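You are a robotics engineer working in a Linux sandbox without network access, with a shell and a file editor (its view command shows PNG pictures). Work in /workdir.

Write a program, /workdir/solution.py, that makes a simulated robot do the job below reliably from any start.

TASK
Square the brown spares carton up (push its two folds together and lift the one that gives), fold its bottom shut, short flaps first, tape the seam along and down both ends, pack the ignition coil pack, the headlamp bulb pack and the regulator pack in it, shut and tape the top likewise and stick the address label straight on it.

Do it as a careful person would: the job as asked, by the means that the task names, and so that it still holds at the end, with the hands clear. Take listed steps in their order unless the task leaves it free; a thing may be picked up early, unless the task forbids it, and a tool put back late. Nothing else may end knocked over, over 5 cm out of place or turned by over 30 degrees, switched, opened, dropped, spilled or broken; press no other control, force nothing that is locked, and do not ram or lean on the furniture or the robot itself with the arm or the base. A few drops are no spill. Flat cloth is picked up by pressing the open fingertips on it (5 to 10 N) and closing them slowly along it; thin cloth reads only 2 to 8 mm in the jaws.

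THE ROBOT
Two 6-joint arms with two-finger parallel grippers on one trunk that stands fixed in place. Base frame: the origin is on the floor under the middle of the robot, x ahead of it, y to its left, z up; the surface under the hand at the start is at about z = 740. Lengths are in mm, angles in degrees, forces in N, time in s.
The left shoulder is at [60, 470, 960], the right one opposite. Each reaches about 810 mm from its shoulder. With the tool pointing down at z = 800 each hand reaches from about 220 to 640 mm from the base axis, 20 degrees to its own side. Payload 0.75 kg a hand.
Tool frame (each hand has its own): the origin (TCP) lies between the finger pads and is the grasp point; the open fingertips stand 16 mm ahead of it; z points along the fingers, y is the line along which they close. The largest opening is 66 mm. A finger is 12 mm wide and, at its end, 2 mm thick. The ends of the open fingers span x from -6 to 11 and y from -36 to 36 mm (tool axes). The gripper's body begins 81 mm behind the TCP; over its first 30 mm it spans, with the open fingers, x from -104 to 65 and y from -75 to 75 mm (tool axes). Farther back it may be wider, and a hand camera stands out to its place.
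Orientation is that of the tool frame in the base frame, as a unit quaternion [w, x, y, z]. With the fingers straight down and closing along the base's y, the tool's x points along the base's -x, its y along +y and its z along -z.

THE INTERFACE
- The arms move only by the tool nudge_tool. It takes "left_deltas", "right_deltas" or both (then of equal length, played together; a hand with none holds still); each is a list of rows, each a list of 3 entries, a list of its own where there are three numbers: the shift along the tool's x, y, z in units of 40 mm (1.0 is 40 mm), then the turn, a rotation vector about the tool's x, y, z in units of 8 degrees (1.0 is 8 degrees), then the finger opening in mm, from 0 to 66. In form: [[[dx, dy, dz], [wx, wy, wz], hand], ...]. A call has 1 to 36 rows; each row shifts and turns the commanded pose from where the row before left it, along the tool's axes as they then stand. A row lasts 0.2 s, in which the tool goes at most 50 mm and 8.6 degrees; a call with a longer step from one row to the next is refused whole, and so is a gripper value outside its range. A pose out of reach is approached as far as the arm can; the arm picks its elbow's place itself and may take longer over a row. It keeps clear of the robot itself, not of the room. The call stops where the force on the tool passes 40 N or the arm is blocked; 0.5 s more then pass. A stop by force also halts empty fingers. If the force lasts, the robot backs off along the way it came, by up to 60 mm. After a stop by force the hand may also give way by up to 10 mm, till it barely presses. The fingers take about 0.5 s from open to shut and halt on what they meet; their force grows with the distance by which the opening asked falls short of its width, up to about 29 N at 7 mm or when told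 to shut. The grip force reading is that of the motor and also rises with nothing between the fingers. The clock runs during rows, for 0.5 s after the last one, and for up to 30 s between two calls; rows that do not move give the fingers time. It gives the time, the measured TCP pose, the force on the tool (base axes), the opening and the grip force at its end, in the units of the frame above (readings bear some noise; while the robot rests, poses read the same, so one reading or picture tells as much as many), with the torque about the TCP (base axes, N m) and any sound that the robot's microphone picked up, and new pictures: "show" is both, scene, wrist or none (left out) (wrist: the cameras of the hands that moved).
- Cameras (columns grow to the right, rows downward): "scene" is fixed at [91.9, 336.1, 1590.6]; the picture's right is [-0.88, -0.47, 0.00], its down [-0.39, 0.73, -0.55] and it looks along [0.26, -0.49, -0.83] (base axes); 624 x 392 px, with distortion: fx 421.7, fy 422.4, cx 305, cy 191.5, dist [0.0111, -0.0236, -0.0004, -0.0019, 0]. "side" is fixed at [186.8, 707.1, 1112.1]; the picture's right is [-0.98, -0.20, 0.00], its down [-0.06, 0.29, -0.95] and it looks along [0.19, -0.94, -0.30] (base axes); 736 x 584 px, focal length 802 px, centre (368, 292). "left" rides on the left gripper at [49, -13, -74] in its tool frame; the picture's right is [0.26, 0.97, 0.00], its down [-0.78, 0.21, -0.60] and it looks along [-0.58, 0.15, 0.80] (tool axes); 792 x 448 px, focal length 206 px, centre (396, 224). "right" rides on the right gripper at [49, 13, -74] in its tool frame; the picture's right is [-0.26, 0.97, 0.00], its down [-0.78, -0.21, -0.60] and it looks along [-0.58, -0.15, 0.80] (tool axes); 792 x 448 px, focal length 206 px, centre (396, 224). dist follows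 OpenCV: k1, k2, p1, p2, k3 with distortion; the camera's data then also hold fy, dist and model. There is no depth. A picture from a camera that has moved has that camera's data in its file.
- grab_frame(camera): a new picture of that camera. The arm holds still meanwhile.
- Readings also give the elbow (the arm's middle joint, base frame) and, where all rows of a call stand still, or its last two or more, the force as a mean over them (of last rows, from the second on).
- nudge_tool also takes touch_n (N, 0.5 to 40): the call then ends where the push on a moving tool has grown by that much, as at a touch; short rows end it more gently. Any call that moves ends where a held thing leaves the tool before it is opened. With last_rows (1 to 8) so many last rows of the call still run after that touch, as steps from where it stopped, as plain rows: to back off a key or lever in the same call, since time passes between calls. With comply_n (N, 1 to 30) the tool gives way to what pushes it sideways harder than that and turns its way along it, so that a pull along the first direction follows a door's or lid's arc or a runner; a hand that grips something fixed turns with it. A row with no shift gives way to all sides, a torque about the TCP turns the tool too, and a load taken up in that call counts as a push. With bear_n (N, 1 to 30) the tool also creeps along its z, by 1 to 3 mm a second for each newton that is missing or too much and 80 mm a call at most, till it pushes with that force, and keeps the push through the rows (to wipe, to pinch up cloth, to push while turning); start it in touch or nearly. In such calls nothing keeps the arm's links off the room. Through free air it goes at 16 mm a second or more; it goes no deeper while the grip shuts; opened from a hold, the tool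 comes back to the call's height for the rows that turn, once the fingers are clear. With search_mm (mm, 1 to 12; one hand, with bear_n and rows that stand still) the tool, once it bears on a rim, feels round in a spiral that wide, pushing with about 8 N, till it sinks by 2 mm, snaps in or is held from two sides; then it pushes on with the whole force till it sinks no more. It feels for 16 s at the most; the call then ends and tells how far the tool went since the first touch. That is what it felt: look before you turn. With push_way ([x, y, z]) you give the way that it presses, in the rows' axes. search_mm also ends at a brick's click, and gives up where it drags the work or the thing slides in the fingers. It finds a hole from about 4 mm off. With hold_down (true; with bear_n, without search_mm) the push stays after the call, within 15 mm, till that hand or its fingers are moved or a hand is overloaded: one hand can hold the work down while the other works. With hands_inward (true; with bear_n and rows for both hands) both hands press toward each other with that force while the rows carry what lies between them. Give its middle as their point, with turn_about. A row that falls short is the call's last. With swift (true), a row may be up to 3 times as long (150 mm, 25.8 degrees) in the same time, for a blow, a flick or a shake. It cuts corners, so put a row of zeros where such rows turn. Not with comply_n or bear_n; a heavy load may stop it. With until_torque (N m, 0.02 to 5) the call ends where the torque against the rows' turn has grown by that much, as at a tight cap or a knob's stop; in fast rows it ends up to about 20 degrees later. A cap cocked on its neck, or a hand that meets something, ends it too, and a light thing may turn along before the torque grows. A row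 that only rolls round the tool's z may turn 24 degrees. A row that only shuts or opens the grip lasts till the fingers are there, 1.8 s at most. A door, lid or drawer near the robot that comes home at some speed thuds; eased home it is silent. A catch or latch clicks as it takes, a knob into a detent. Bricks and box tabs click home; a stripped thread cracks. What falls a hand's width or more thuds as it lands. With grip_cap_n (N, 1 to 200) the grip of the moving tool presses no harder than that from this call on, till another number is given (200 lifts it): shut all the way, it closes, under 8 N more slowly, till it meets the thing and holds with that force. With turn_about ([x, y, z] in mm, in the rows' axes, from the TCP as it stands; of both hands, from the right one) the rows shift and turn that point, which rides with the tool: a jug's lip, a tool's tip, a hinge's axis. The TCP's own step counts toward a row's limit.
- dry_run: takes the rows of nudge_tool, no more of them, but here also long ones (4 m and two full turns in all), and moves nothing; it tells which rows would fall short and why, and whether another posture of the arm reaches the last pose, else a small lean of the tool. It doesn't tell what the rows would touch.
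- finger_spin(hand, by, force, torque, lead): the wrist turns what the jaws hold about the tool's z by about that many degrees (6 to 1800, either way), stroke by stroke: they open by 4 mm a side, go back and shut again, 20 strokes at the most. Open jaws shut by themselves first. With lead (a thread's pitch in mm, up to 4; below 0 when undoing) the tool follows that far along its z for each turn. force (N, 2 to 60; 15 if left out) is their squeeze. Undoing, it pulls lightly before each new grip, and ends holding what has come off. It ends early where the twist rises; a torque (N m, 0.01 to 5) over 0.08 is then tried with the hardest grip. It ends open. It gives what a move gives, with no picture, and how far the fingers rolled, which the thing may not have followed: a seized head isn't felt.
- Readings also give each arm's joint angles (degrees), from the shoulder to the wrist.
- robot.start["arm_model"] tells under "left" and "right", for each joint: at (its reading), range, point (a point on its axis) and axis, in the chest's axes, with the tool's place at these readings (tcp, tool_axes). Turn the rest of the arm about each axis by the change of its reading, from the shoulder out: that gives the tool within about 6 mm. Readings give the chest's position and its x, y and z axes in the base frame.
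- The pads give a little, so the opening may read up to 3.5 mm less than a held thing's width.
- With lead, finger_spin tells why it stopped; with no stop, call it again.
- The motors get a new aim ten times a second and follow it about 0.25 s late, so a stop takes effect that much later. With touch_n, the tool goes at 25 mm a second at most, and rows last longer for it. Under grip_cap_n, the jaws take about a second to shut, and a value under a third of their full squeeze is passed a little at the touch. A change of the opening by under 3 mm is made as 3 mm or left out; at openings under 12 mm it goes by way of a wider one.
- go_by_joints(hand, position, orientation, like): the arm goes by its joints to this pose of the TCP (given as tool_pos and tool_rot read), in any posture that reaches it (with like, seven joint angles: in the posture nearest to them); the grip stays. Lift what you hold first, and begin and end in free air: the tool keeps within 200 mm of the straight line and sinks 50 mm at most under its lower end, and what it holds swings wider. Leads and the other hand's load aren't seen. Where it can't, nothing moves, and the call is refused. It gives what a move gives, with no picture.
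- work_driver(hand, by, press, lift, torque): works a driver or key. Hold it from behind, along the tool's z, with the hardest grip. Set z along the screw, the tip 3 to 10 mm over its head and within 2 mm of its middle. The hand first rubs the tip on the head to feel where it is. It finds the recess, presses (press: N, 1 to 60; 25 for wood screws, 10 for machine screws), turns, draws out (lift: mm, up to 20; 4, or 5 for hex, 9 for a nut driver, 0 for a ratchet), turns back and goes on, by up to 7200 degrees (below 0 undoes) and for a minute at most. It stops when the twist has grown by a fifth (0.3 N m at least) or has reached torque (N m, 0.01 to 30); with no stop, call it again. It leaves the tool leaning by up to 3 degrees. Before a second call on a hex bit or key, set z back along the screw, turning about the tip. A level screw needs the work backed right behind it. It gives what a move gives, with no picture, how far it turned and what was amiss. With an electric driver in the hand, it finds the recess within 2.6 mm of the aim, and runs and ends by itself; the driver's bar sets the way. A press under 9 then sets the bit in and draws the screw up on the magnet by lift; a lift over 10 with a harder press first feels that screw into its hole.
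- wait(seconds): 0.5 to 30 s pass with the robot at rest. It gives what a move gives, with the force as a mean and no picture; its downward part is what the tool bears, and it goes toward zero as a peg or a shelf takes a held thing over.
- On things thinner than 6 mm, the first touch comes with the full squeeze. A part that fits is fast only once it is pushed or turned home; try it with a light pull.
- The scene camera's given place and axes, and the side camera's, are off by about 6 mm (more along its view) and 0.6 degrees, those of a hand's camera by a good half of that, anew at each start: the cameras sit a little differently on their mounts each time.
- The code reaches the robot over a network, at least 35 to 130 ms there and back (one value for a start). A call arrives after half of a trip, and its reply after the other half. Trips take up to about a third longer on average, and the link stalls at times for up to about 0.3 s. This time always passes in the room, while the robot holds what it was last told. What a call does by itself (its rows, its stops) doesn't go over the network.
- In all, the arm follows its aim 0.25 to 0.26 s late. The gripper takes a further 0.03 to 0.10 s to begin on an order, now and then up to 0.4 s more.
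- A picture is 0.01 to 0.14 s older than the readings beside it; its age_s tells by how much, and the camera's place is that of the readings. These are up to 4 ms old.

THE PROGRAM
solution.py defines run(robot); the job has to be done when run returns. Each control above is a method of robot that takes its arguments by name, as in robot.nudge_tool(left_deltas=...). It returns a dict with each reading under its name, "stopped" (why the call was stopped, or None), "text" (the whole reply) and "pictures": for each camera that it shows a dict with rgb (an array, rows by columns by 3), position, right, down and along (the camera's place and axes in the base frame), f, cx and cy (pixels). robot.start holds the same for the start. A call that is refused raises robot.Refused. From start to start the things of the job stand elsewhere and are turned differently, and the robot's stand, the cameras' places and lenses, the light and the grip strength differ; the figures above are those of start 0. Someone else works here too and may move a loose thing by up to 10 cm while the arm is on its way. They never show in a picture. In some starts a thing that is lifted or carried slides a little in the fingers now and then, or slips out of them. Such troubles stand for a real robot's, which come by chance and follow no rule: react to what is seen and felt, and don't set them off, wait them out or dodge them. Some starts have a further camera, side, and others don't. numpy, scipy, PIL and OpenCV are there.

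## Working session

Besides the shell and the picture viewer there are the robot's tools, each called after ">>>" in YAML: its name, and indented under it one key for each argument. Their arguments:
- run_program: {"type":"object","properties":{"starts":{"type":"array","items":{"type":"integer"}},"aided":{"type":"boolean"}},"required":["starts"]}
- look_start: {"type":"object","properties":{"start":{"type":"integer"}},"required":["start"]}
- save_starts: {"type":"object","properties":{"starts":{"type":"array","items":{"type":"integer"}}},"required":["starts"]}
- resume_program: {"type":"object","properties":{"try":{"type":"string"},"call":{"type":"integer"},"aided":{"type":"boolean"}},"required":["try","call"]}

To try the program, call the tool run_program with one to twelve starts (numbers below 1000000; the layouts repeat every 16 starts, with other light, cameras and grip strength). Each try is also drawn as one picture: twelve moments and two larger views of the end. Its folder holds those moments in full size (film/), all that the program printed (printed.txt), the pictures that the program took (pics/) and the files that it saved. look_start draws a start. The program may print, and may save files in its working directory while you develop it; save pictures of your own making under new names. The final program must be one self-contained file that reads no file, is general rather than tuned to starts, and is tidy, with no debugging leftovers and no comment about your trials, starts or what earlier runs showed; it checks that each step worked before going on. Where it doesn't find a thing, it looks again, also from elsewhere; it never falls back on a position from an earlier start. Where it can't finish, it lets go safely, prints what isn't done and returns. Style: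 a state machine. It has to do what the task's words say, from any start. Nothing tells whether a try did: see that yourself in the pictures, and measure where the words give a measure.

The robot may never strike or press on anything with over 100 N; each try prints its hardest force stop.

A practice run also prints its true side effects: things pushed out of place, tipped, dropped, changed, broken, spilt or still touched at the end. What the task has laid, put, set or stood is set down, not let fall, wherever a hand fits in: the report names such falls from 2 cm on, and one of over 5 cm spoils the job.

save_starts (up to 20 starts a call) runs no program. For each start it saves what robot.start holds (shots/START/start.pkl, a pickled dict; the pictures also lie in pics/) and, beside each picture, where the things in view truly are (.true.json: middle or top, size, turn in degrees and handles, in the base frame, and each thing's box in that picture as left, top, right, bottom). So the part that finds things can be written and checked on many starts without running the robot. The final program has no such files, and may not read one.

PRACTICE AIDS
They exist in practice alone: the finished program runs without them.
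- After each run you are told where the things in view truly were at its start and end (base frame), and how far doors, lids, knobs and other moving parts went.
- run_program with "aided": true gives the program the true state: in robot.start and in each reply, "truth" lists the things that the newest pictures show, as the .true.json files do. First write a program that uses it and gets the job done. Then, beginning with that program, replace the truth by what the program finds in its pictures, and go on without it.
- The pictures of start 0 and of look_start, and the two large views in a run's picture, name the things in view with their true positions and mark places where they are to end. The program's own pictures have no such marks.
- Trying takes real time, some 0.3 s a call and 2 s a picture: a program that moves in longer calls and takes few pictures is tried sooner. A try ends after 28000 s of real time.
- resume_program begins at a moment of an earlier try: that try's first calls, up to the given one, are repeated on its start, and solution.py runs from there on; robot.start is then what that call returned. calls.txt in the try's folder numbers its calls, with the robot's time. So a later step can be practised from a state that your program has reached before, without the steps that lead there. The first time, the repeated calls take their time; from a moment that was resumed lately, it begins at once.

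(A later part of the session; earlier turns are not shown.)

```bash
cd /workdir && cat src/j2.py src/j3.py
```

```text
def left_at_fold(p,u,lean,push=None,tilt=24):
    """Waypoint at which the shut left fingertips are at p, facing along u and leaning toward the robot."""
    R=tilted(u,tilt,90)@rv(Y*-lean); return p-R@V(lean*.3,0,16),R,0,push
def right_at_fold(p,u,push=None,tilt=17):
    """Waypoint at which the inner edge of the open right hand's outer fingertip is at p, facing against u."""
    R=tilted(-u,tilt,-90); return p-R@V(0,33*np.sign(R[:,1]@u),16)-Z*min(tilt*1.15,0),R,66,push
def opening_path(left,right,u,slide,lean,force,angles):
    """Both hands' waypoints while the right fold rises; the left fold slides to keep that hand off the packs."""
    out=[],[]
    for a in angles:
        t=np.radians(a); shift=u*np.interp(a,(angles[0],max(75,angles[0]+20)),(0,slide)); near=left+shift; far=right+shift+u*150*(np.cos(t)-1)+Z*(150*np.sin(t)-5)
        push=capped(far-near,min(force,norm(far-near)/(52*np.sin(t))))
        out[0].append(left_at_fold(near,u,lean,push*[1,1,0]-Z,np.interp(a,(40,80),(24,43)))); out[1].append(right_at_fold(far,u,-push))
    return out
def folds(x,aside=0):
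    u=heading(x[2]); c=V(x[0],x[1],TABLE); return c-u*185+np.cross(u,Z)*aside,c+u*185,u
def squaring_plan(x,things):
    """The room that the hands have for squaring a flat carton at x, and the slide, lean and offset that give it."""
    plans=[(-50,0,0,0)]
    for lean,aside in((0,0),(20,0),(30,33)):
        left,right,u=folds(x,aside); first=[left_at_fold(left-u*10+Z*2,u,lean),right_at_fold(right+u*15+Z*2,u)]
        for slide in range(70,-1,-10):
            path=opening_path(left+u*8,right,u,slide,lean,9,range(25,96,10))[0]
            if slack('left',path)>4:
                plans.append((min(10,clearance(things,first+path)),slide,lean,aside)); break
    return max(plans,key=lambda plan:plan[0])
def upending_path(x,skew):
    """Poses of a hand that comes in, pinches the upper wall at its near crease and rolls the lying tube onto its far end."""
    u=heading(x[2]); away=np.cross(Z,u); edge=lying(x).C[3]*[1,1,0]+Z*TABLE+away*126; grip=Z*155.3-away*178; roll=[]
    for k in np.linspace(0,1,20):
        T=rv(-u*90*k); t=np.radians(np.interp(k,(.7,1),(15,0))); slide=away*(321.5-edge[0])*min(1,k*2.2)+Z*4*np.sin(np.pi*k)
        roll.append(tip(edge+slide+T@grip,T@turn(Z,skew)@frame(away*np.cos(t)-Z*np.sin(t),u)))
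    p,R=roll[0]; return [(p-R[:,2]*120+Z*110,R),(p-R[:,2]*110,R),(p-turn(Z,skew)@away*100+Z*6,R)]+roll
def upending_plan(x):
    """That path, with the hand as nearly straight ahead of the tube as its joints allow."""
    return max((upending_path(x,skew) for skew in(0,-10,10,-20)),key=lambda path:min(8,slack('right',path)))
class Erecting:
    """From the flat carton to a tube that stands bottom up."""
    def obstacles(s): return sum((THINGS[k](s.places[k]) for k in(*PACKS,'gun')),STAND+upright(FEEDER,TABLE)(s.places['label']))
    def find_flat(s,cameras=('scene',*SIDE)):
        x=s.places['flat']; s.places['flat']=x=s.locate('carton',THINGS['flat'],[x],(8,8,5),cameras,V(*x[:2],TABLE),880); return x
    def squaring_place(s,x):
        """The nearest place and turn of the flat carton at which both hands have room to square it, and that room."""
        things=s.obstacles(); best=(x,-99)
        goals=[V(a,x[1]+b,x[2]+c) for a in range(355,440,10) for b in range(-110,111,10) for c in(0,6,-6,12,-12,18,-18) if c<=0 or x[2]+c<-73]
        for goal in sorted(goals,key=lambda goal:norm((goal-x)*(1,1,6))):
            room=squaring_plan(goal,things)[0]
            if room>7: room=np.mean([squaring_plan(goal+side*d,things)[0] for d in(X*6,Y*6,Z*2) for side in(1,-1)])
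            if room>best[1]: best=goal,room
            if room>9: break
        return best
    def draw_near(s):
        """Draw the flat carton to where it can be squared; it creeps under the fingertips, so look after each stroke."""
        A=s.arms; x=s.places['flat']; things=s.obstacles()
        if x[0]<445 and squaring_plan(x,things)[0]>=7: return 'square'
        goal,room=s.squaring_place(x); print('goal',goal,room)
        def press(x,up,push=O): return tip(V(x[0],x[1],TABLE+9+up),tilted(heading(x[2]+90),0))+(66,push)
        A.play({'left':A.over('left',*vantage('left',V(*x[:2],TABLE),400),880),'right':A.over('right',*press(x,110)[:2],850,66)})
        seen=s.find_flat()
        if norm(seen[:2]-x[:2])>25: return 'draw_near'
        fingers=seen-(goal-seen)*(.2,.2,0); A.path('right',[press(fingers,15)]); A.path('right',[press(fingers,0,-Z*9)],4,free=())
        for _ in range(4):
            way=goal-seen; fingers=fingers+way*(1.05,1.05,1.3); s.places['flat']=seen+way*.75
            A.path('right',[press(fingers,0,capped(way*(1,1,0),3)-Z*9)],10,2,free=()); seen=s.find_flat(('scene','left')); s.tell()
            if norm((goal-seen)*(1,1,3))<15 and squaring_plan(seen,things)[0]>room-3: break
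        A.path('right',[press(fingers,0,-Z*4),press(fingers,10),press(fingers,110)],10,3,free=()); return 'square'
    def square(s):
        """Push the two folds together and lift the right one until the carton gives."""
        A=s.arms; x=s.places['flat']; things=s.obstacles(); _,slide,lean,aside=squaring_plan(x,things); left,right,u=folds(x,aside)
        L=lambda p,push=O:left_at_fold(p,u,lean,push); R=lambda p,push=O:right_at_fold(p,u,push)
        A.play({'left':A.over('left',*L(left-u*20+Z*130)[:2],850,66),'right':A.over('right',*R(right+u*15+Z*130)[:2],850,66)})
        seen=s.find_flat(); room,slide,lean,aside=squaring_plan(seen,things); left,right,u=folds(seen,aside); print('plan',room,slide,lean,aside)
        if norm(seen[:2]-x[:2])>25 or room<1: return 'draw_near'
        left-=u*10; right+=u*15
        A.grip('left',0); A.both([L(left+Z*60)],[R(right+Z*60)]); A.both([L(left+Z*14)],[R(right+Z*14)],15)
        A.both([L(left+Z*2,-Z*5)],[R(right+Z*2,-Z*5)],3,free=()); s.tell()
        if max(A.error(h)[2] for h in SIDE)>5: raise Trouble('the fingertips do not get down beside the folds')
        left+=Z*(A.error('left')[2]+3)+u*10; right+=Z*(A.error('right')[2]+(9.5,7.5,11)[s.failures['square']%3])-u*15
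        A.approach(4,left=[L(left-u*10),L(left-u*7)],right=[R(right+u*15),R(right+u*8)]); s.tell()
        A.both([L(left+u*2),L(left,u*6-Z*1.5)],[R(right-u*2),R(right,-u*6)],3,free=()); s.tell()
        span=lambda:norm(A.goal['right'][0]-R(O)[0]+A.error('right')-left-A.error('left')); flat=span(); raised=right-u*14+Z*58
        if flat<358: raise Trouble('the fingertips missed a fold')
        for force in(14,17,20,23,26):
            A.both([L(left,u*force-Z)],[R(raised,-unit(raised-left)*force)],4,free=()); print('gave',force,flat,flat-span())
            if flat-span()>5: break
        if not 5<flat-span()<30: raise Trouble('the carton does not give')
        s.tell(); return s.open_out(left,right,u,slide,lean,force,28)
    def reopen(s):
        """Take up a carton that has sprung back part of the way."""
        A=s.arms; x=s.places['tube']; flat=V(*x[:2],0)+heading(x[2])*75+Z*x[2]
        _,slide,lean,aside=squaring_plan(flat,s.obstacles()); left,right,u=folds(flat,aside); left+=Z*5; right+=Z*9.5
        poses=dict(zip(SIDE,opening_path(left,right,u,slide,lean,0,[x[3]]))); at=lambda h,off,up:(poses[h][0][0]-u*SIDE[h]*off+Z*up,)+poses[h][0][1:3]
        A.play({h:A.over(h,*at(h,18,130)[:2],930,at(h,0,0)[2]) for h in SIDE}); A.approach(**{h:[at(h,18,50),at(h,18,10),at(h,12,0)] for h in SIDE})
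        A.both(*[[at(h,0,0)] for h in SIDE],4,free=()); return s.open_out(left,right,u,slide,lean,9,x[3])
    def open_out(s,left,right,u,slide,lean,force,angle):
        """Raise the right fold on from that angle, then bend the creases far enough for the tube to stay square."""
        A=s.arms; A.both(*opening_path(left,right,u,slide,lean,force,np.linspace(angle,93,28)),free=()); s.tell()
        hinge=right-Z*5+u*(slide-150); c=hinge-u*110
        def bend(a,share):
            t=np.radians(a); p=hinge+150*(u*np.cos(t)+Z*np.sin(t)); tilt=np.interp(a,(94,108,120),(17,1,-10)) if share==1 else -10
            return right_at_fold(p+Z*(tilt<1)*2,u,unit(hinge-u*(50+(a-94)*1.8)-p)*9*share,tilt)
        A.both([(None,None,None,O)],[bend(94,1)],free=()); p=A.goal['left'][0]
        A.path('left',[(p-u*6+Z*12,),(p-u*60+Z*160,),vantage('left',c+Z*75,400)+(66,)],free=()); s.tell()
        A.path('right',[bend(a,1) for a in np.linspace(94,137,18)],free=()); s.tell()
        A.path('right',[bend(a,.3) for a in np.linspace(137,92,14)]+[right_at_fold(hinge+u*20+Z*up,u,O,-10) for up in(165,230)],free=()); s.tell()
        s.places['tube']=V(c[0],c[1],np.degrees(np.arctan2(u[1],u[0])),83); return 'upend'
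    def inspect(s):
        """After a mishap: see whether the carton lies flat, lies open or stands, and go on from there."""
        flat=s.places['flat']; x=V(*flat[:2],0)-heading(flat[2])*50+Z*flat[2]
        views,middle=s.look_round(lambda scene:patch([scene],CARD,250,TABLE+60,(280,600,-450,50)),1000); found=[]
        for make,start in[(lying,V(*x,angle)) for angle in(2,20,40,60,80)]+[(standing('bottom'),V(*middle[:2],x[2],80,0,0,0,0))]:
            best=search(views,make,search(views[:1],make,start,130,10,30,6),15,3,6,3); found.append((*fit(views,make,best,(8,8,5,8,3,3,3,3)[:len(start)],(8,6,4,3)),make))
        x,_,share,make=max(found,key=lambda f:f[2]); print('inspect',[(I(f[0][:4]),round(f[2],2)) for f in found])
        if share<.35: raise Trouble('the carton is not to be seen')
        if make is not lying: s.places['box']=x; s.end='bottom'; s.then='short_flaps'; return 'shift_box'
        s.places['tube']=x; s.places['flat']=V(*x[:2],0)+heading(x[2])*75+Z*x[2]
        return 'draw_near' if x[3]<9 else 'reopen' if x[3]<72 else 'upend'
    def find_tube(s):
        x=s.places['tube']; s.places['tube']=x=s.locate('carton',lying,[x],(8,8,5,8),('scene',*SIDE),V(x[0],x[1],820),930); return x
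    def upend(s):
        """Pinch the upper wall through its near flap and roll the tube onto its far end, so that the bottom is up."""
        A=s.arms; h='right'; x=s.places['tube']
        A.play({h:A.over(h,*upending_plan(x)[0],930,66)}); seen=s.find_tube()
        if seen[3]<72: raise Trouble('the carton has not stayed square')
        s.tick('squaring the carton')
        if norm(seen[:2]-x[:2])>25: return 'upend'
        above,behind,level,*roll=upending_plan(seen)
        A.path(h,[above,behind+(50,)]); A.path(h,[level]); A.path(h,roll[:1],15); A.grip(h,0,20); s.tell('u0',('scene','side'))
        if not 1.5<A.opening(h)<8: raise Trouble('the wall is not in the fingers')
        A.play({h:roll},()); A.path(h,[(A.pose(h)[0]+Z*2,)],free=()); s.tell('u1',('scene','side'))
        p,R=A.pose(h); c=p+R[:,2]*16-heading(seen[2]+90)*76.8
        s.places['box']=V(c[0],c[1],seen[2],seen[3],0,0,0,0); s.end='bottom'; s.then='short_flaps'; return 'place_box'

HEIGHT={'bottom':866.,'top':792.3}; FOLDED,CREASED=28,72
def standing(end):
    """Maker of the carton with that end up: x, y, yaw, the walls' angle and the four upper flaps' angles."""
    return lambda x:carton(x[3],x[4:8],[0 if end=='bottom' else 90]*4).placed(V(x[0],x[1],HEIGHT[end]),rz(np.radians(x[2])))
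def footprint(x): return upright(block((227,157,5),CARD),TABLE)(x).edges()
def flap_point(angle,radius,off):
    """Inward and upward from its crease: a point just outside a flap; and the way into its face."""
    t=np.radians(angle); return radius*np.sin(t)-off*np.cos(t),radius*np.cos(t)+off*np.sin(t),V(np.cos(t),-np.sin(t))
class Rim:
    """The upper end of the standing carton; along runs to its far right end, across to its far left side."""
    def __init__(s,x,end):
        s.c=V(x[0],x[1],HEIGHT[end]+50.5); s.yaw=x[2]; s.along=heading(x[2]); s.across=np.cross(Z,s.along); s.askew=end=='bottom' and x[6:].max()<CREASED
    def at(s,along,across,up): return s.c+s.along*along+s.across*across+Z*up
    def on_short(s,hand,inward,up,way=(0,0)):
        """While the tube is askew, one finger goes ahead outside its sharp corner and keeps it from folding up."""
        d=s.along*SIDE[hand]; p=s.at(0,0,up-3.5)+d*(inward-111.7); R=tilted(d,*((55,180) if hand=='left' else (np.interp(up,(55,105),(30,16)),0)))
        if s.askew:
            out=np.cross(d,Z); T=turn(Z,np.interp(inward,(10,32),(11,0))); p=p+out*np.interp(inward,(-13,-4),(23,14.5))+T@out*33; R=T@R
        return tip(p,R)+(66,d*way[0]+Z*way[1])
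    def fold_short(s,hand):
        points=[flap_point(a,50,5) for a in np.linspace(0,88,14)]
        return [s.on_short(hand,i,u,way*min(4,1+k*.3)) for k,(i,u,way) in enumerate(points)]
    def back_short(s,hand):
        """A hand's waypoints for backing its end wall while the other hand folds."""
        return [s.on_short(hand,-4,-8,(min(4,1+k*.3),-1)) for k in range(14)]
    def astride(s,end,up,gap=46,clear=1,push=0):
        """The right hand astride an end wall: its inner finger on the short flap, its outer one that far clear of the wall."""
        return tip(s.at(end*(113.5+clear-gap/2),10,up-3.5),tilted(s.across,8))+(gap,-Z*push)
    def on_wall(s,side,up,lean=0,push=0):
        """The right hand astride the middle of a long wall and its flap."""
        return tip(s.at(0,side*76.8,up),frame(-Z-s.across*side*np.radians(lean),s.along))+(None,-Z*push)
    def on_long(s,hand,inward,up,way=(0,0)):
        d=-s.across*SIDE[hand]; p=s.at(-50,0,up)+d*(inward-76.8)
        if hand=='right': return tip(p,tilted(d,28))+(66,d*way[0]+Z*way[1])
        R=tilted(heading(s.yaw-32),56); return tip(p-R[:,1]*33*np.sign(R[:,1]@d),R)+(66,d*way[0]+Z*way[1])
    def fold_long(s,hand,angle,push):
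        inward,up,way=flap_point(angle,np.interp(angle,(0,45),(62,57)),5+angle/18); return s.on_long(hand,inward,up,way*push*min(1,.2+angle/15))
    def on_both(s,angle,push=0,up=0):
        """The left hand with one finger on each long flap, near their end."""
        inward,high,_=flap_point(angle,60,3.5); return tip(s.at(-80,0,high+up+4),tilted(s.along,45))+(min(66,2*(76.8-inward)),-Z*push)
    def beside_seam(s,up,push=0):
        """The left hand on the far flap, clear of the tape."""
        return tip(s.at(-45,52,up+11),tilted(heading(s.yaw-45),55))+(0,-Z*push)
class Folding:
    """Shutting the flaps of the end that is up."""
    def work_place(s):
        """Where both hands reach the carton all round, clear of the board."""
        x=WORK[s.end].copy(); board=BOARD(s.places['board'])
        while x[1]>-250 and board.distance(footprint(x))<8: x[:2]-=(1.5,5)
        return x
    def place_box(s):
        """Slide and turn the tube, still pinched, to the place of work."""
        A=s.arms; x=s.places['box']; goal=np.r_[s.work_place(),x[3:]]; p,R=A.goal['right']; p=p+R[:,2]*16; c=V(x[0],x[1],p[2]); path=[]
        for k in np.linspace(0,1,14)[1:]:
            T=rz(np.radians(goal[2]-x[2])*k); path.append(tip(c+V(*(goal-x)[:2],0)*k+T@(p-c),T@R))
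        A.path('right',path,free=()); A.grip('right',30,200); A.path('right',[(A.goal['right'][0]+Z*110,)],20)
        x[:3]=goal[:3]; return s.then
    def find_box(s,flaps=1.,variants=({},)):
        """Look for the standing carton; each variant is a guess at some of its angles."""
        x=s.places['box']; top=HEIGHT[s.end]+50; guesses=[V(*[v.get(i,a) for i,a in enumerate(x)]) for v in variants]
        s.places['box']=x=s.locate('carton',standing(s.end),guesses,(8,8,5,4,*[flaps]*4),('scene',*SIDE),V(x[0],x[1],top),top+100); return Rim(x,s.end)
    def spread(s):
        """Pinch a long wall through its flap and lean outward, so that this flap is out of the short flaps' way."""
        A=s.arms; h='right'
        for side in(1,-1) if s.failed=='short_flaps' else(1,):
            rim=s.hover_over_wall(side); s.pinch_wall(rim,side,10)
            A.path(h,[rim.on_wall(side,0,0,3),rim.on_wall(side,0,7,3),rim.on_wall(side,0,7,3)],turn=2,free=()); s.tell('r0',('scene','side'))
            A.path(h,[rim.on_wall(side,0,3)],turn=2,free=()); A.grip(h,30,200); A.path(h,[rim.on_wall(side,110,3)],20); s.tell()
        return 'short_flaps'
    def hover_over_wall(s,side):
        A=s.arms; rim=Rim(s.places['box'],s.end)
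        for _ in range(3):
            A.play({'right':A.over('right',*rim.on_wall(side,120)[:2],rim.c[2]+95,50),'left':A.over('left',*vantage('left',rim.c,430),rim.c[2]+95,66)})
            old,rim=rim,s.find_box(3); s.tell('f4',('scene','side'))
            if norm(rim.c-old.c)<25: return rim
        raise Trouble('the carton does not keep still')
    def pinch_wall(s,rim,side,force):
        A=s.arms; A.path('right',[rim.on_wall(side,95)]); A.path('right',[rim.on_wall(side,0)],15); A.grip('right',0,force); s.tell()
        if not 1<A.opening('right')<8: raise Trouble('the wall is not in the fingers')
    def shift_box(s):
        s.pinch_wall(s.hover_over_wall(-1),-1,20); return 'place_box'
    def misplaced(s,most_turn):
        off=s.places['box'][:3]-s.work_place(); return norm(off[:2])>32 or abs(off[2])>most_turn
    def next_fold(s):
        angles=s.places['box'][6:]
        return 'crease_short' if ((angles>FOLDED)&(angles<CREASED)).any() else 'short_flaps' if angles.min()<CREASED else 'long_flaps'
    def find_short_flaps(s,walls,angles):
        """Look for the carton, trying these angles for its walls and for each short flap that is not yet creased."""
        left,right=[(a,) if a>CREASED else angles for a in s.places['box'][6:]]
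        return s.find_box(2+len(angles),[{3:wall,6:a,7:b} for wall in walls for a in left for b in right])
    def short_flaps(s):
        """Fold both short flaps at once, so that the two pushes cancel; a hand whose flap is done backs its wall instead."""
        A=s.arms; rim=Rim(s.places['box'],s.end); old=rim.c; s.then='short_flaps'; again=s.failures['short_flaps']
        if s.misplaced(7): return 'shift_box'
        A.play({h:A.over(h,*rim.on_short(h,-45,108)[:2],rim.c[2]+92,66) for h in SIDE})
        rim=s.find_short_flaps((74,82,90) if rim.askew else(90,),(5,25,44) if again else(0,)); s.tell()
        if norm(rim.c-old)>25 or s.misplaced(7) or s.next_fold()!='short_flaps': return s.next_fold()
        folded=dict(zip(SIDE,s.places['box'][6:]>CREASED)); ways={h:rim.back_short(h) if folded[h] else rim.fold_short(h) for h in SIDE}; up={h:-8 if folded[h] else 50 for h in SIDE}
        A.both(*[[rim.on_short(h,-42,up[h])] for h in SIDE]); A.both(*[[rim.on_short(h,-26,up[h])] for h in SIDE])
        A.both(*[[rim.on_short(h,-13,up[h])]+ways[h][:4] for h in SIDE],5,free=())
        for stage in(slice(4,6),slice(6,9),slice(9,None)):
            s.tell('s%d'%stage.start,('scene','side','left'))
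            lag=(A.error('right')-A.error('left'))@rim.along
            if lag>36: raise Trouble('the short flaps do not give')
            if lag<3 and not again: raise Trouble('the short flaps were missed')
            A.both(*[ways[h][stage] for h in SIDE],free=())
        s.tell('sh',('scene','side','left'))
        back=lambda h:[(-8,-8),(-30,0),(-45,50)] if folded[h] else[flap_point(a,50,5)[:2] for a in(70,45)]+[(-10,75)]
        A.both(*[[rim.on_short(h,*w) for w in back(h)+[(-45,108)]] for h in SIDE],15,free=())
        slid=(s.find_short_flaps((87,),(44,8)).c-rim.c)@rim.along; s.tell()
        s.places['box'][6:]=[96 if folded[h] else 8 if slid*SIDE[h]>25 else 44 for h in SIDE]
        if s.places['box'][6:].min()<FOLDED: raise Trouble('the carton slid away from a short flap')
        return 'crease_short'
    def crease_short(s):
        """Pinch a short flap against its wall, so that it springs back only to level."""
        A=s.arms; h='right'; end=1 if FOLDED<s.places['box'][7]<CREASED else -1; rim=Rim(s.places['box'],s.end); old=rim.c; at=lambda *w:rim.astride(end,*w); clear=11+3*s.failures['crease_short']
        A.play({h:A.over(h,*at(90,46,clear)[:2],rim.c[2]+85,46),'left':A.over('left',*vantage('left',rim.c,430),rim.c[2]+100)})
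        rim=s.find_box(3,[{3:82},{3:90}]); s.tell()
        if norm(rim.c-old)>25: return 'crease_short'
        A.approach(right=[at(70,46,clear),at(48,46,clear)])
        for way in([at(-6,46,clear,3),at(-18,46,clear,3)],[at(-22,46,2,3),at(-34,46,1,3)]):
            A.path(h,way,6,free=()); s.tell()
            if A.error(h)[2]>11: raise Trouble('the fingers do not get down beside the end wall')
        with suppress(Dropped): A.path(h,[at(-34,gap,1,1) for gap in range(41,10,-5)],free=())
        A.grip(h,0,20); layers=A.opening(h)/3.5; s.tell(f'd{end}',('scene','side'))
        with suppress(Dropped): A.path(h,[at(-34,gap,1,1) for gap in range(16,47,5)],free=())
        A.path(h,[at(-6,46,3),at(95,46,9)],12,free=()); s.tell()
        s.places['box'][7 if end>0 else 6]=96 if 1.5<layers<3 else 8 if .5<layers<=1.5 else 44
        if not 1.5<layers<3: raise Trouble('the short flap was not pinched')
        return s.next_fold()
    def long_flaps(s):
        """Fold both long flaps at once; they spring back to a tent."""
        A=s.arms; rim=Rim(s.places['box'],s.end)
        A.play({h:A.over(h,*rim.on_long(h,-35,115)[:2],rim.c[2]+92,66) for h in SIDE}); old=rim.c
        rim=s.find_box(3); s.tell()
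        if s.misplaced(5.5) and s.places['box'][4:6].max()<15: s.then='long_flaps'; return 'shift_box'
        if norm(rim.c-old)>25: return 'long_flaps'
        for up in(90,62): A.both(*[[rim.on_long(h,-25,up)] for h in SIDE])
        push={'left':7,'right':6}
        for angles in((0,6,12,18),(24,30),(36,42),(49,56,63),(70,77,84,92)):
            A.both(*[[rim.fold_long(h,a,push[h]) for a in angles] for h in SIDE],free=()); s.tell('lo',('scene','side'))
            for h in SIDE: push[h]=np.clip(push[h]+A.error(h)@rim.across*SIDE[h]/4,5,12)
        A.both(*[[rim.on_long(h,*flap_point(a,57,8)[:2]) for a in(70,45)]+[rim.on_long(h,5,80),rim.on_long(h,-35,115)] for h in SIDE],15,free=())
        s.find_box(8,[{4:a,5:b} for a in(48,8) for b in(48,8)]); s.tell()
        if s.places['box'][4:6].min()<36: raise Trouble('a long flap is not folded')
        s.tick(f'folding the {s.end}'); return 'take_gun'
WORK={'bottom':V(366,-182,-45.5),'top':V(380,-180,-46)}
```

```bash
cd /workdir && cat src/j6.py src/j9.py src/j1.py
```

```text
AHEAD={BLUE:18,YELLOW:0,GREEN:0}; SLOTS=((-31,747),(25,747),(-3,792))
TABLE_TOP=Shape([(V(500,0,TABLE-20),np.eye(3),V(600,1200,20),GREY)])
class Pack:
    """A pack as it lies: x holds its middle's x and y, its yaw, its middle's height, its pitch and its roll."""
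    def __init__(s,kind,size,x): s.kind,s.size,s.x=kind,size,x
    def at(s,x): return Pack(s.kind,s.size,x)
    def resting(s,x,level): return s.at(V(*x[:3],level+s.size[2]/2,0,0))
    def reversed(s): return s.at(s.x*[1,1,1,1,-1,-1]+[0,0,180,0,0,0])
    def pose(s): return s.x[[0,1,3]],turn(Z,s.x[2])@turn(Y,s.x[4])@turn(X,s.x[5])
    def shape(s): return Shape([(*s.pose(),s.size/2,s.kind)])
    def stowing_hold(s): return V(20,AHEAD[s.kind],13)
    def grasp(s,hold,up=0,push=None):
        """Waypoint of a hand; hold is its tilt and how far ahead of the middle and how deep its fingertips are."""
        c,R=s.pose(); return tip(c+R@V(hold[1],0,s.size[2]/2-hold[2]+up),R@tilted(X,hold[0]))+(None,push)
    def in_hand(s,hold):
        """The held pack in the tool frame."""
        G=tilted(X,hold[0]).T; return block(s.size,s.kind).placed(Z*16-G@V(hold[1],0,s.size[2]-hold[2]),G)
    def room(s,hand,hold,things):
        """The least of the joints' slack and the hand's clearance on the way down to the pack."""
        poses=[s.grasp(hold,up) for up in(60,30,0)]; room=min(slack(hand,poses),spare_reach(hand,*poses[0][:2])-4)
        return room if room<=4 else min(room,clearance(things,[w[:2]+(s.size[1]+10,) for w in poses]))
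def tumbled_pack(views,kind,near):
    """Search all the ways in which a pack could lie near a place for the one that best covers its colour."""
    gains=[]
    for view in views:
        own=view.material(kind); hidden=np.max([view.dark]+[view.colour(k) for k in PACKS if k!=kind],0)
        gain=own-.5*(1-own)*(1-hidden); gains.append(cv2.resize(gain,None,fx=.5,fy=.5,interpolation=cv2.INTER_AREA)/(view.f[0]*40/norm(near-view.p))**2)
    def misfit(x,size):
        c,R=Pack(kind,size,x).pose(); corners=c+CORNERS*size/2@R.T; total=abs(corners[:,2].min()-TABLE-5)/400
        for view,gain in zip(views,gains):
            mask=cv2.fillConvexPoly(np.zeros(gain.shape,np.uint8),cv2.convexHull(np.int32(view.project(corners)*8-8)),1,8,4)
            total-=gain[mask>0].sum()
        return total
    bounds=[(near[0]-50,near[0]+50),(near[1]-50,near[1]+50),(-100,100),(TABLE+15,TABLE+85),(-50,50),(-45,45)]
    found=[(differential_evolution(misfit,bounds,(size,),maxiter=50,popsize=10,seed=0,polish=False),size) for size in(PACKS[kind],PACKS[kind][[0,2,1]])]
    best,size=min(found,key=lambda f:f[0].fun); return Pack(kind,size,best.x)
class Packing:
    """Putting the packs into the carton."""
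    def level(s,x): return TABLE+9*(BOARD(s.places['board']).distance(V(x[0],x[1],TABLE+1)[None])<0)
    def around(s,pack):
        """What stands round a pack."""
        things=STAND+TABLE_TOP+upright(FEEDER,TABLE)(s.places['label'])+THINGS['label'](s.places['label'])+upright(block((227,157,178),CARD),TABLE)(s.places['box'])
        return sum((other.shape() for other in s.unpacked if other.kind!=pack.kind),things+THINGS['gun'](s.places['gun']))
    def grasps(s,hand,pack,holds):
        """Room, pack and hold of each way in which the hand could take the pack, the roomiest first."""
        things=s.around(pack); ways=[(way.room(hand,hold,things),way,hold) for hold in holds for way in(pack,pack.reversed())]
        return sorted((way for way in ways if way[0]>4),key=lambda way:-way[0])
    def relay(s,hand,pack):
        """The hand's best grasp and the place to which it can bring the pack for the right hand to stow."""
        things=s.around(pack); board=BOARD(s.places['board']); plans=[]
        first=(s.grasps(hand,pack,[V(tilt,0,20) for tilt in(15,25,35)]) or s.grasps(hand,pack,[V(tilt,ahead,14) for tilt in range(-15,46,10) for ahead in(0,-18,18)]))[:6]
        for y in(V(a,b,yaw) for a in range(290,500,20) for b in range(-130,171,20) for yaw in range(-160,180,20) if first):
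            z=s.level(y); goal=pack.resting(y,z); hold=pack.stowing_hold()
            if spare_reach('right',*goal.grasp(hold,60)[:2])<8: continue
            outline=goal.shape().edges(); middle=upright(block((50,pack.size[1],1),pack.kind),TABLE)(y).corners(); outline[:,2]=np.maximum(outline[:,2],TABLE+20)
            if outline[:,0].min()<265 or (board.distance(outline*[1,1,0]+Z*TABLE)<6 if z==TABLE else any(s.level(p)==TABLE for p in middle)): continue
            room=min(things.distance(outline)-4,goal.room('right',hold,things),15)
            if room>4: plans+=[(min(room,g[0]+4,way.room(hand,g[2],things))-norm(y[:2]-pack.x[:2])/200,*g[1:],way) for g in first for way in(goal,goal.reversed())]
        best=max(plans,key=lambda plan:plan[0],default=(0,))
        if best[0]>1.5: print('relay',hand,round(best[0]),I(best[1].x),best[2],I(best[3].x)); return best[1:]
    def pick(s,hand,pack,hold):
        """Look again from above, then take the pack and lift it; false if it has been moved."""
        A=s.arms; other='left' if hand=='right' else 'right'; s.unpacked=[pack]+[p for p in s.unpacked if p.kind!=pack.kind]
        A.play({hand:A.over(hand,*pack.grasp(hold,60)[:2],940,min(66,pack.size[1]+16)),other:A.over(other,*fk(other,PARKS[0]),940)})
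        flat=not pack.x[4:].any(); moved=(lambda x:pack.resting(x,s.level(x))) if flat else pack.at
        x=s.locate('pack',lambda x:moved(x).shape(),[pack.x[:3] if flat else pack.x],(8,8,6) if flat else(8,8,6,4,4,4),('scene',hand),pack.pose()[0],940)
        s.unpacked[0]=seen=moved(x); s.tell('k0',('scene',hand))
        if norm(seen.x[:2]-pack.x[:2])>12 or abs(seen.x[2]-pack.x[2])>10: return False
        for up in(40,hold[2]+8,5,0):
            A.approach(**{hand:[seen.grasp(hold,up)]})
            if up<=5 and A.error(hand)[2]>6.5: raise Trouble('a finger has come down on the pack')
        A.grip(hand,0,12); s.tell()
        if abs(A.opening(hand)+1.5-pack.size[1])>4.5: raise Trouble('the pack is not in the fingers')
        A.carry(hand,1.2,pack.in_hand(hold).corners()); A.shift(hand,Z*60,15); return True
    def find_held(s,hand,pack,hold):
        """How the pack now sits in the fingers."""
        view=s.view(hand); pose=s.arms.pose(hand)
        fits=[fit([view],lambda x:pack.in_hand(x).placed(*pose),hold+d,(6,6,4),(10,7,4,3)) for d in(O,X*8,-X*8,Y*8,-Y*8,-Z*6)]
        seen,_,share=fits[0] if fits[0][2]>.48 else max(fits,key=lambda f:f[2])
        print('   held',s.robot.n,np.round(seen,1),round(share,2))
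        return seen if share>.3 else hold
    def set_down(s,hand,goal,hold):
        A=s.arms; A.path(hand,[goal.grasp(hold,5),goal.grasp(hold,-1,-Z*3)],4,free=()); s.tell('k2',('scene',hand))
        A.carry(hand); A.grip(hand,goal.size[1]+9,200,2)
    def pack(s):
        """Take the next pack: the flattest one last, and with the right hand if it can; else a hand passes one on."""
        if not s.unpacked: s.tick('packing'); return 'spread'
        order=sorted(s.unpacked,key=lambda pack:(pack.x[3]<TABLE+40,pack.kind))
        for pack in order:
            if (pack.kind!=GREEN or len(order)==1) and (ways:=s.grasps('right',pack,[pack.stowing_hold()])): return 'stow' if s.pick('right',*ways[0][1:]) else 'pack'
            for hand in SIDE:
                if plan:=s.relay(hand,pack): return s.pass_on(hand,*plan)
        raise Trouble('no hand can get at a pack')
    def pass_on(s,hand,pack,hold,goal):
        A=s.arms
        if s.pick(hand,pack,hold):
            A.play({hand:A.over(hand,*goal.grasp(hold,25)[:2],max([TABLE+54]+[p.shape().corners()[:,2].max() for p in s.unpacked[1:]])+14)}); hold=s.find_held(hand,pack,hold); s.set_down(hand,goal,hold)
            A.path(hand,[goal.grasp(hold,60,O)],15); s.unpacked[0]=goal
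        return 'pack'
    def over_carton(s,rim,pack,along,hold,level):
        """Waypoint of the right hand, more upright than it will set the pack down, so that its camera passes the flap."""
        return pack.resting(V(*rim.at(max(along,-15),17-AHEAD[pack.kind],0)[:2],rim.yaw+90),level).grasp(hold-X*8,0,O)
    def in_carton(s,kind):
        """Whether the right hand, which is over the carton, sees the pack in it."""
        rim=Rim(s.places['box'],s.end); seen=s.view('right').shows(kind,np.array([rim.at(a,b,-40) for a in range(-100,101,5) for b in range(-70,71,5)]))
        print('   inside',round(seen.mean(),3)); return seen.mean()>.02
    def stow(s):
        """Lower the pack into its place in the carton."""
        A=s.arms; h='right'; pack=s.unpacked[0]; along,z=SLOTS[-len(s.unpacked)]; hold=pack.stowing_hold(); rim=Rim(s.places['box'],s.end); old=rim.c
        entry=lambda level:s.over_carton(rim,pack,along,hold,level)
        A.play({h:A.over(h,*entry(945)[:2],930)}); hold=s.find_held(h,pack,hold); rim=s.find_box(3); s.tell('k1',('scene',h))
        if norm(rim.c-old)>25: return 'stow'
        hold=np.clip(hold,pack.stowing_hold()-(3,10,9),pack.stowing_hold()+(4,7,3)); goal=pack.resting(V(*rim.at(along,23-AHEAD[pack.kind],0)[:2],rim.yaw+90),z)
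        A.approach(right=[entry(935),entry(900)]); A.path(h,[entry(870)],15); A.path(h,[entry(z+45)],10,free=()); s.tell('k3',('scene','side'))
        A.path(h,[goal.grasp(hold,20)],8,3,free=()); s.set_down(h,goal,hold)
        A.path(h,[goal.grasp(hold,20,O),entry(z+45),entry(945)],12,3,free=()); s.tell('k4',('scene',h))
        if not s.in_carton(pack.kind): raise Trouble('the pack is not in the carton')
        s.unpacked.pop(0); return 'pack'
    def find_pack(s):
        """After a mishap: find the pack in the carton or on the table, however it lies, and see where the others now are."""
        A=s.arms; pack=s.unpacked[0]; rim=Rim(s.places['box'],s.end)
        A.play({'left':A.over('left',*fk('left',PARKS[0]),940,66),'right':A.over('right',*s.over_carton(rim,pack,0,pack.stowing_hold(),945)[:2],940,66)})
        if s.in_carton(pack.kind): s.unpacked.pop(0); return 'pack'
        s.unpacked=s.sort_out(s.look_round(lambda scene:patch([scene],pack.kind,60,TABLE+35,PACK_AREA),940)[0],pack.kind); return 'pack'
    def sort_out(s,views,kind):
        """The packs that are left, beginning with the fallen one, which lies flat unless it clearly leans."""
        near=patch(views,kind,60,TABLE+35,PACK_AREA); views=[view for view in views if view.shows(kind,near+CORNERS*12).mean()>.15]
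        if not views: raise Trouble('the pack is not to be seen')
        pack=tumbled_pack(views,kind,near)
        def flat(pack,x,beside,*wide):
            alone=lambda x:pack.resting(x,s.level(x)).shape(); make=lambda x:sum((other.shape() for other in beside),alone(x))
            x,_,share=max((fit(views,make,y,(8,8,6)) for y in(x[:3],search(views,alone,x[:3],*wide),search(views,make,x[:3],0,4,30,6))),key=lambda f:f[2])
            return share,pack.resting(x,s.level(x))
        others=[seen if share>.4 else other for other in s.unpacked[1:] for share,seen in[flat(other,other.x,[pack],24,4,24,6)]]
        x,_,share=fit(views,lambda x:sum((other.shape() for other in others),pack.at(x).shape()),pack.x,(6,6,6,6,6,6),(8,6,4,3))
        found=[flat(Pack(kind,size,None),x,others,52,4,90,7.5) for size in(pack.size,pack.size[[0,2,1]])]
        if np.abs(pack.resting(x,s.level(x)).x-x).max()>5.5: found.append((share-.08/len(s.unpacked),pack.at(x)))
        print('tumbled',I(pack.x),*[f'| {I(p.x)} {p.size[1]} {a:.2f}' for a,p in found],[I(o.x[:3]) for o in others])
        share,pack=max(found,key=lambda f:f[0])
        if share<.3: raise Trouble('the pack is not to be seen')
        return [pack]+others

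RETRY={**dict.fromkeys(('square','reopen','upend'),'inspect'),**dict.fromkeys(('take_gun','aim_gun','hold_flaps','tape','tape_on','cut','put_gun'),'find_gun'),
       'place_box':'shift_box','short_flaps':'spread','crease_short':'next_fold','pack':'find_pack','stow':'find_pack',
       'lay_label':'press_label','press_label':'check_label'}
class Job(Looking,Erecting,Folding,Taping,Turning,Packing,Labelling):
    """The state machine: each state is a method that gives the name of the next one."""
    def __init__(s,robot):
        s.robot=robot; s.rig=Rig(); s.arms=Arms(robot,s.rig); s.state='survey'; s.failures=Counter(); s.places={}; s.unpacked=[]
        s.eye=s.end=s.failed=s.then=s.gun_rest=s.held=s.skew=None; s.strip_laid=False; s.taped_twice=set()
        s.todo=['squaring the carton','folding the bottom','taping the bottom','packing','folding the top','taping the top','sticking the label on straight']
    def tick(s,part):
        if part in s.todo: s.todo.remove(part)
    def let_go(s):
        """Take all push off and back the hands away; what is being carried stays in the hand."""
        A=s.arms; A.both(*[[A.pose(h)+(None,O)] for h in SIDE],free=())
        for h in SIDE:
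            if A.laden(h): continue
            if A.gap[h]==0 and A.opening(h)>1: A.grip(h,min(66,A.opening(h)+20),200)
            p,R=A.goal[h]; back=next((d for d in(100,60,30,15) if slack(h,[(p-R[:,2]*d+Z*5,R)])>0),0); A.path(h,[(p-R[:,2]*back+Z*5,R)],15,free=())
    def lay_down(s,hand):
        """Lower a pack until something bears it, and open the hand."""
        A=s.arms
        for _ in range(30):
            A.shift(hand,-Z*8,8,())
            if A.error(hand)[2]>7: break
        A.carry(hand); A.grip(hand,min(66,A.opening(hand)+12),200,2); A.shift(hand,Z*60,15,())
    def recover(s):
        """Get clear after a step has failed, and choose the state that takes the job up again."""
        A=s.arms; s.let_go()
        if s.gun_rest and A.laden('right'): return 'put_gun'
        if s.failed=='stow' and A.laden('right'): return 'stow'
        for h in filter(A.laden,SIDE): s.lay_down(h)
        return RETRY.get(s.failed,s.failed)
    def finish(s):
        """Put down what is still held, take the hands clear and tell what is not done."""
        with suppress(Trouble,s.robot.Refused):
            if s.todo: s.let_go()
            if s.gun_rest and s.arms.laden('right'): s.put_gun()
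            for h in filter(s.arms.laden,SIDE): s.lay_down(h)
            s.park(1000 if s.todo else 900); s.tell('n',('scene','side'))
        print('Not done: '+', '.join(s.todo) if s.todo else 'The job is done.')
    def step(s):
        try: s.state=getattr(s,s.state)()
        except (Trouble,s.robot.Refused) as trouble:
            print(f'{s.state}: {trouble}'); s.failures[s.state]+=1; s.tell('tr%d'%s.failures.total(),('scene','side','left','right'))
            if s.state!='recover': s.failed=s.state
            s.state='recover' if s.failures[s.state]<6 and s.failures.total()<16 else 'finish'
    def work(s):
        for steps in count():
            if not s.state: break
            if steps>150: s.state='finish'
            s.step()
def run(robot):
    Job(robot).work()

SURVEY={'left':((300,70,910,0,45,200),(430,140,920,-70,20,220),(390,0,920,-30,30,150),(440,20,910,-110,50,150),(380,260,980,-90,50,120)),
        'right':((310,-300,960,-20,35,150),(300,-310,950,50,50,210),(430,-480,910,100,30,210),(440,-440,930,110,0,130),(400,-520,940,80,50,110))}
PARKS=[V(a,-42,128,0,75,0) for a in(0,-35,35,-70,70)]+[V(a,10,90,0,5,0) for a in(-35,70)]
def hidden_share(hand,q,eye,points):
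    """The share of the points that the arm hides from the eye."""
    p,R,elbow,wrist=fk(hand,q,True); k=np.linspace(0,1,7)[:,None]; rays=points-eye; rays/=norm(rays,axis=1)[:,None]
    balls=np.vstack([a+(b-a)*k for a,b in((shoulder(hand),elbow),(elbow,wrist),(wrist,p))])
    return (norm(np.cross(rays[:,None],balls-eye),axis=2)<np.r_[[45]*15,60,95,100,85,55,40]).any(1).mean()
def vantage(hand,target,far=270,tilt=40,swing=0):
    """A pose from which the hand's camera sees the target just ahead of the fingers."""
    R=tilted(rz(np.radians(swing))@((target-shoulder(hand))*[1,1,0]),tilt)
    for more in range(0,200,20):
        p=target-R@(CAMP[hand]+(far+more)*V(-.17,0,.98))
        if margin(ik(hand,p,R))>12: break
    cramped=norm((p-R[:,2]*L3-shoulder(hand))[:2])<220
    return vantage(hand,target,far,tilt-5,swing) if cramped and tilt>0 else(p,R)
def chart(rig,views):
    """Find the things in the first view and calibrate on them, till all views bear out every one."""
    places={n:x for n in THINGS for x,share in[spot(views[:1],n)] if share>.45}
    if len(places)<3: raise Trouble('too few things are in sight')
    for least in(.45,.45,.42,.38,.35):
        places,shares=rig.calibrate(views,places)
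        if 'gun' in places and norm((x:=by_handle(views,places['gun'])[0])-places['gun'])>15: places['gun']=x; continue
        if min(np.median([a for v,a in shares.items() if v.name==c]) for c in('scene',*SIDE))<least: continue
        seen={n:spot(views,n) for n in THINGS if n in PACKS or n not in places}
        print('   seen',{n:(I(x),round(float(a),2)) for n,(x,a) in seen.items()})
        changed={n:x for n,(x,share) in seen.items() if share>.35 and (n not in places or norm(x[:2]-places[n][:2])>5 and share>fit(views,THINGS[n],places[n],(8,8,6))[2])}
        if not changed and len(places)==len(THINGS): return places
        places.update(changed)
    raise Trouble('the pictures do not agree')
class Looking:
    """Finding things with the cameras."""
    def view(s,name):
        pic=s.robot.grab_frame(camera=name)['pictures'][name]
        return s.rig.view(name,pic,None if name=='scene' else s.arms.raw(name))
    def park(s,floor):
        """Take both arms out of the scene camera's way."""
        eye=V(*s.robot.start['pictures']['scene']['position']) if s.eye is None else s.eye; s.eye=eye
        area=np.stack(np.meshgrid(np.arange(280,620,40.),np.arange(-620,320,40.),[760]),-1).reshape(-1,3)
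        s.arms.play({h:s.arms.over(h,*fk(h,min(PARKS,key=lambda q:round(hidden_share(h,q,eye,area)*25))),floor,66) for h in SIDE})
    def locate(s,what,make,guesses,spread,cameras,target,floor,least=.4,wide=(110,7,36,6)):
        """Fit a model near one of the guesses; failing that search widely, then look again from elsewhere."""
        A=s.arms; home={h:A.goal[h] for h in SIDE if h in cameras and not A.laden(h)}
        for swing in(None,0,25) if home else(None,):
            if swing is not None: A.play({h:A.over(h,*vantage(h,target,swing=swing*SIDE[h]),floor) for h in home})
            views=[s.view(c) for c in cameras]; best=lambda starts:max((fit(views,make,y,spread,(8,6,4,3)) for x in starts for y in(x,search(views,make,x,15,3,6,3))),key=lambda f:f[2])
            found=best(guesses)
            if found[2]<least+.12:
                other=best([search(views,make,x,*wide) for x in guesses])
                if other[2]>found[2]+.05: found=other
            print('   found',s.robot.n,np.round(found[0],1).tolist(),np.round(found[1][:2],1),round(found[2],2))
            if found[2]>=least and found[1][:2].max()<3:
                if swing is not None and norm(found[0][:2]-guesses[0][:2])<25: A.play({h:A.over(h,*home[h],floor) for h in home})
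                return found[0]
        raise Trouble(f'the {what} is not to be seen')
    def look_round(s,target,floor):
        """The scene with both arms parked, and a place in it as the nearer hand sees it from three sides."""
        A=s.arms; s.park(floor); views=[s.view('scene')]; place=target(views[0]); h='left' if place[1]>-80 else 'right'
        for swing in(-35,0,35):
            with suppress(OutOfReach): A.play({h:A.over(h,*vantage(h,place,max(270,floor-place[2]+80),swing=swing),floor)}); views.append(s.view(h))
        return views,place
    def survey(s):
        """Look over the table from several places; find the things and calibrate cameras and joints on them."""
        s.rig.fix=np.zeros(30); s.rig.levels={}; s.arms.reset(); s.park(900); scene=s.view('scene'); views=[scene]
        for poses in zip(*SURVEY.values()):
            s.arms.play({h:s.arms.over(h,V(*w[:3]),tilted(heading(w[3]),*w[4:]),860) for h,w in zip(SURVEY,poses)})
            views+=[s.view(h) for h in SIDE]
        s.rig.levels={c:np.median([v.levels for v in views if v.name==c],0) for c in('scene',*SIDE)}; s.places=chart(s.rig,views)
        s.unpacked=[Pack(k,size,None).resting(s.places[k],TABLE+9) for k,size in PACKS.items()]
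        s.arms.reset(); packs=sum((pack.shape() for pack in s.unpacked[1:]),s.unpacked[0].shape())
        x=search([scene],BOARD,V(*packs.C.mean(0)[:2],s.places[BLUE][2]),16,4,10,5); s.places['board']=fit([scene],lambda x:BOARD(x)+packs,x,(8,8,6))[0]
        return 'draw_near'
```

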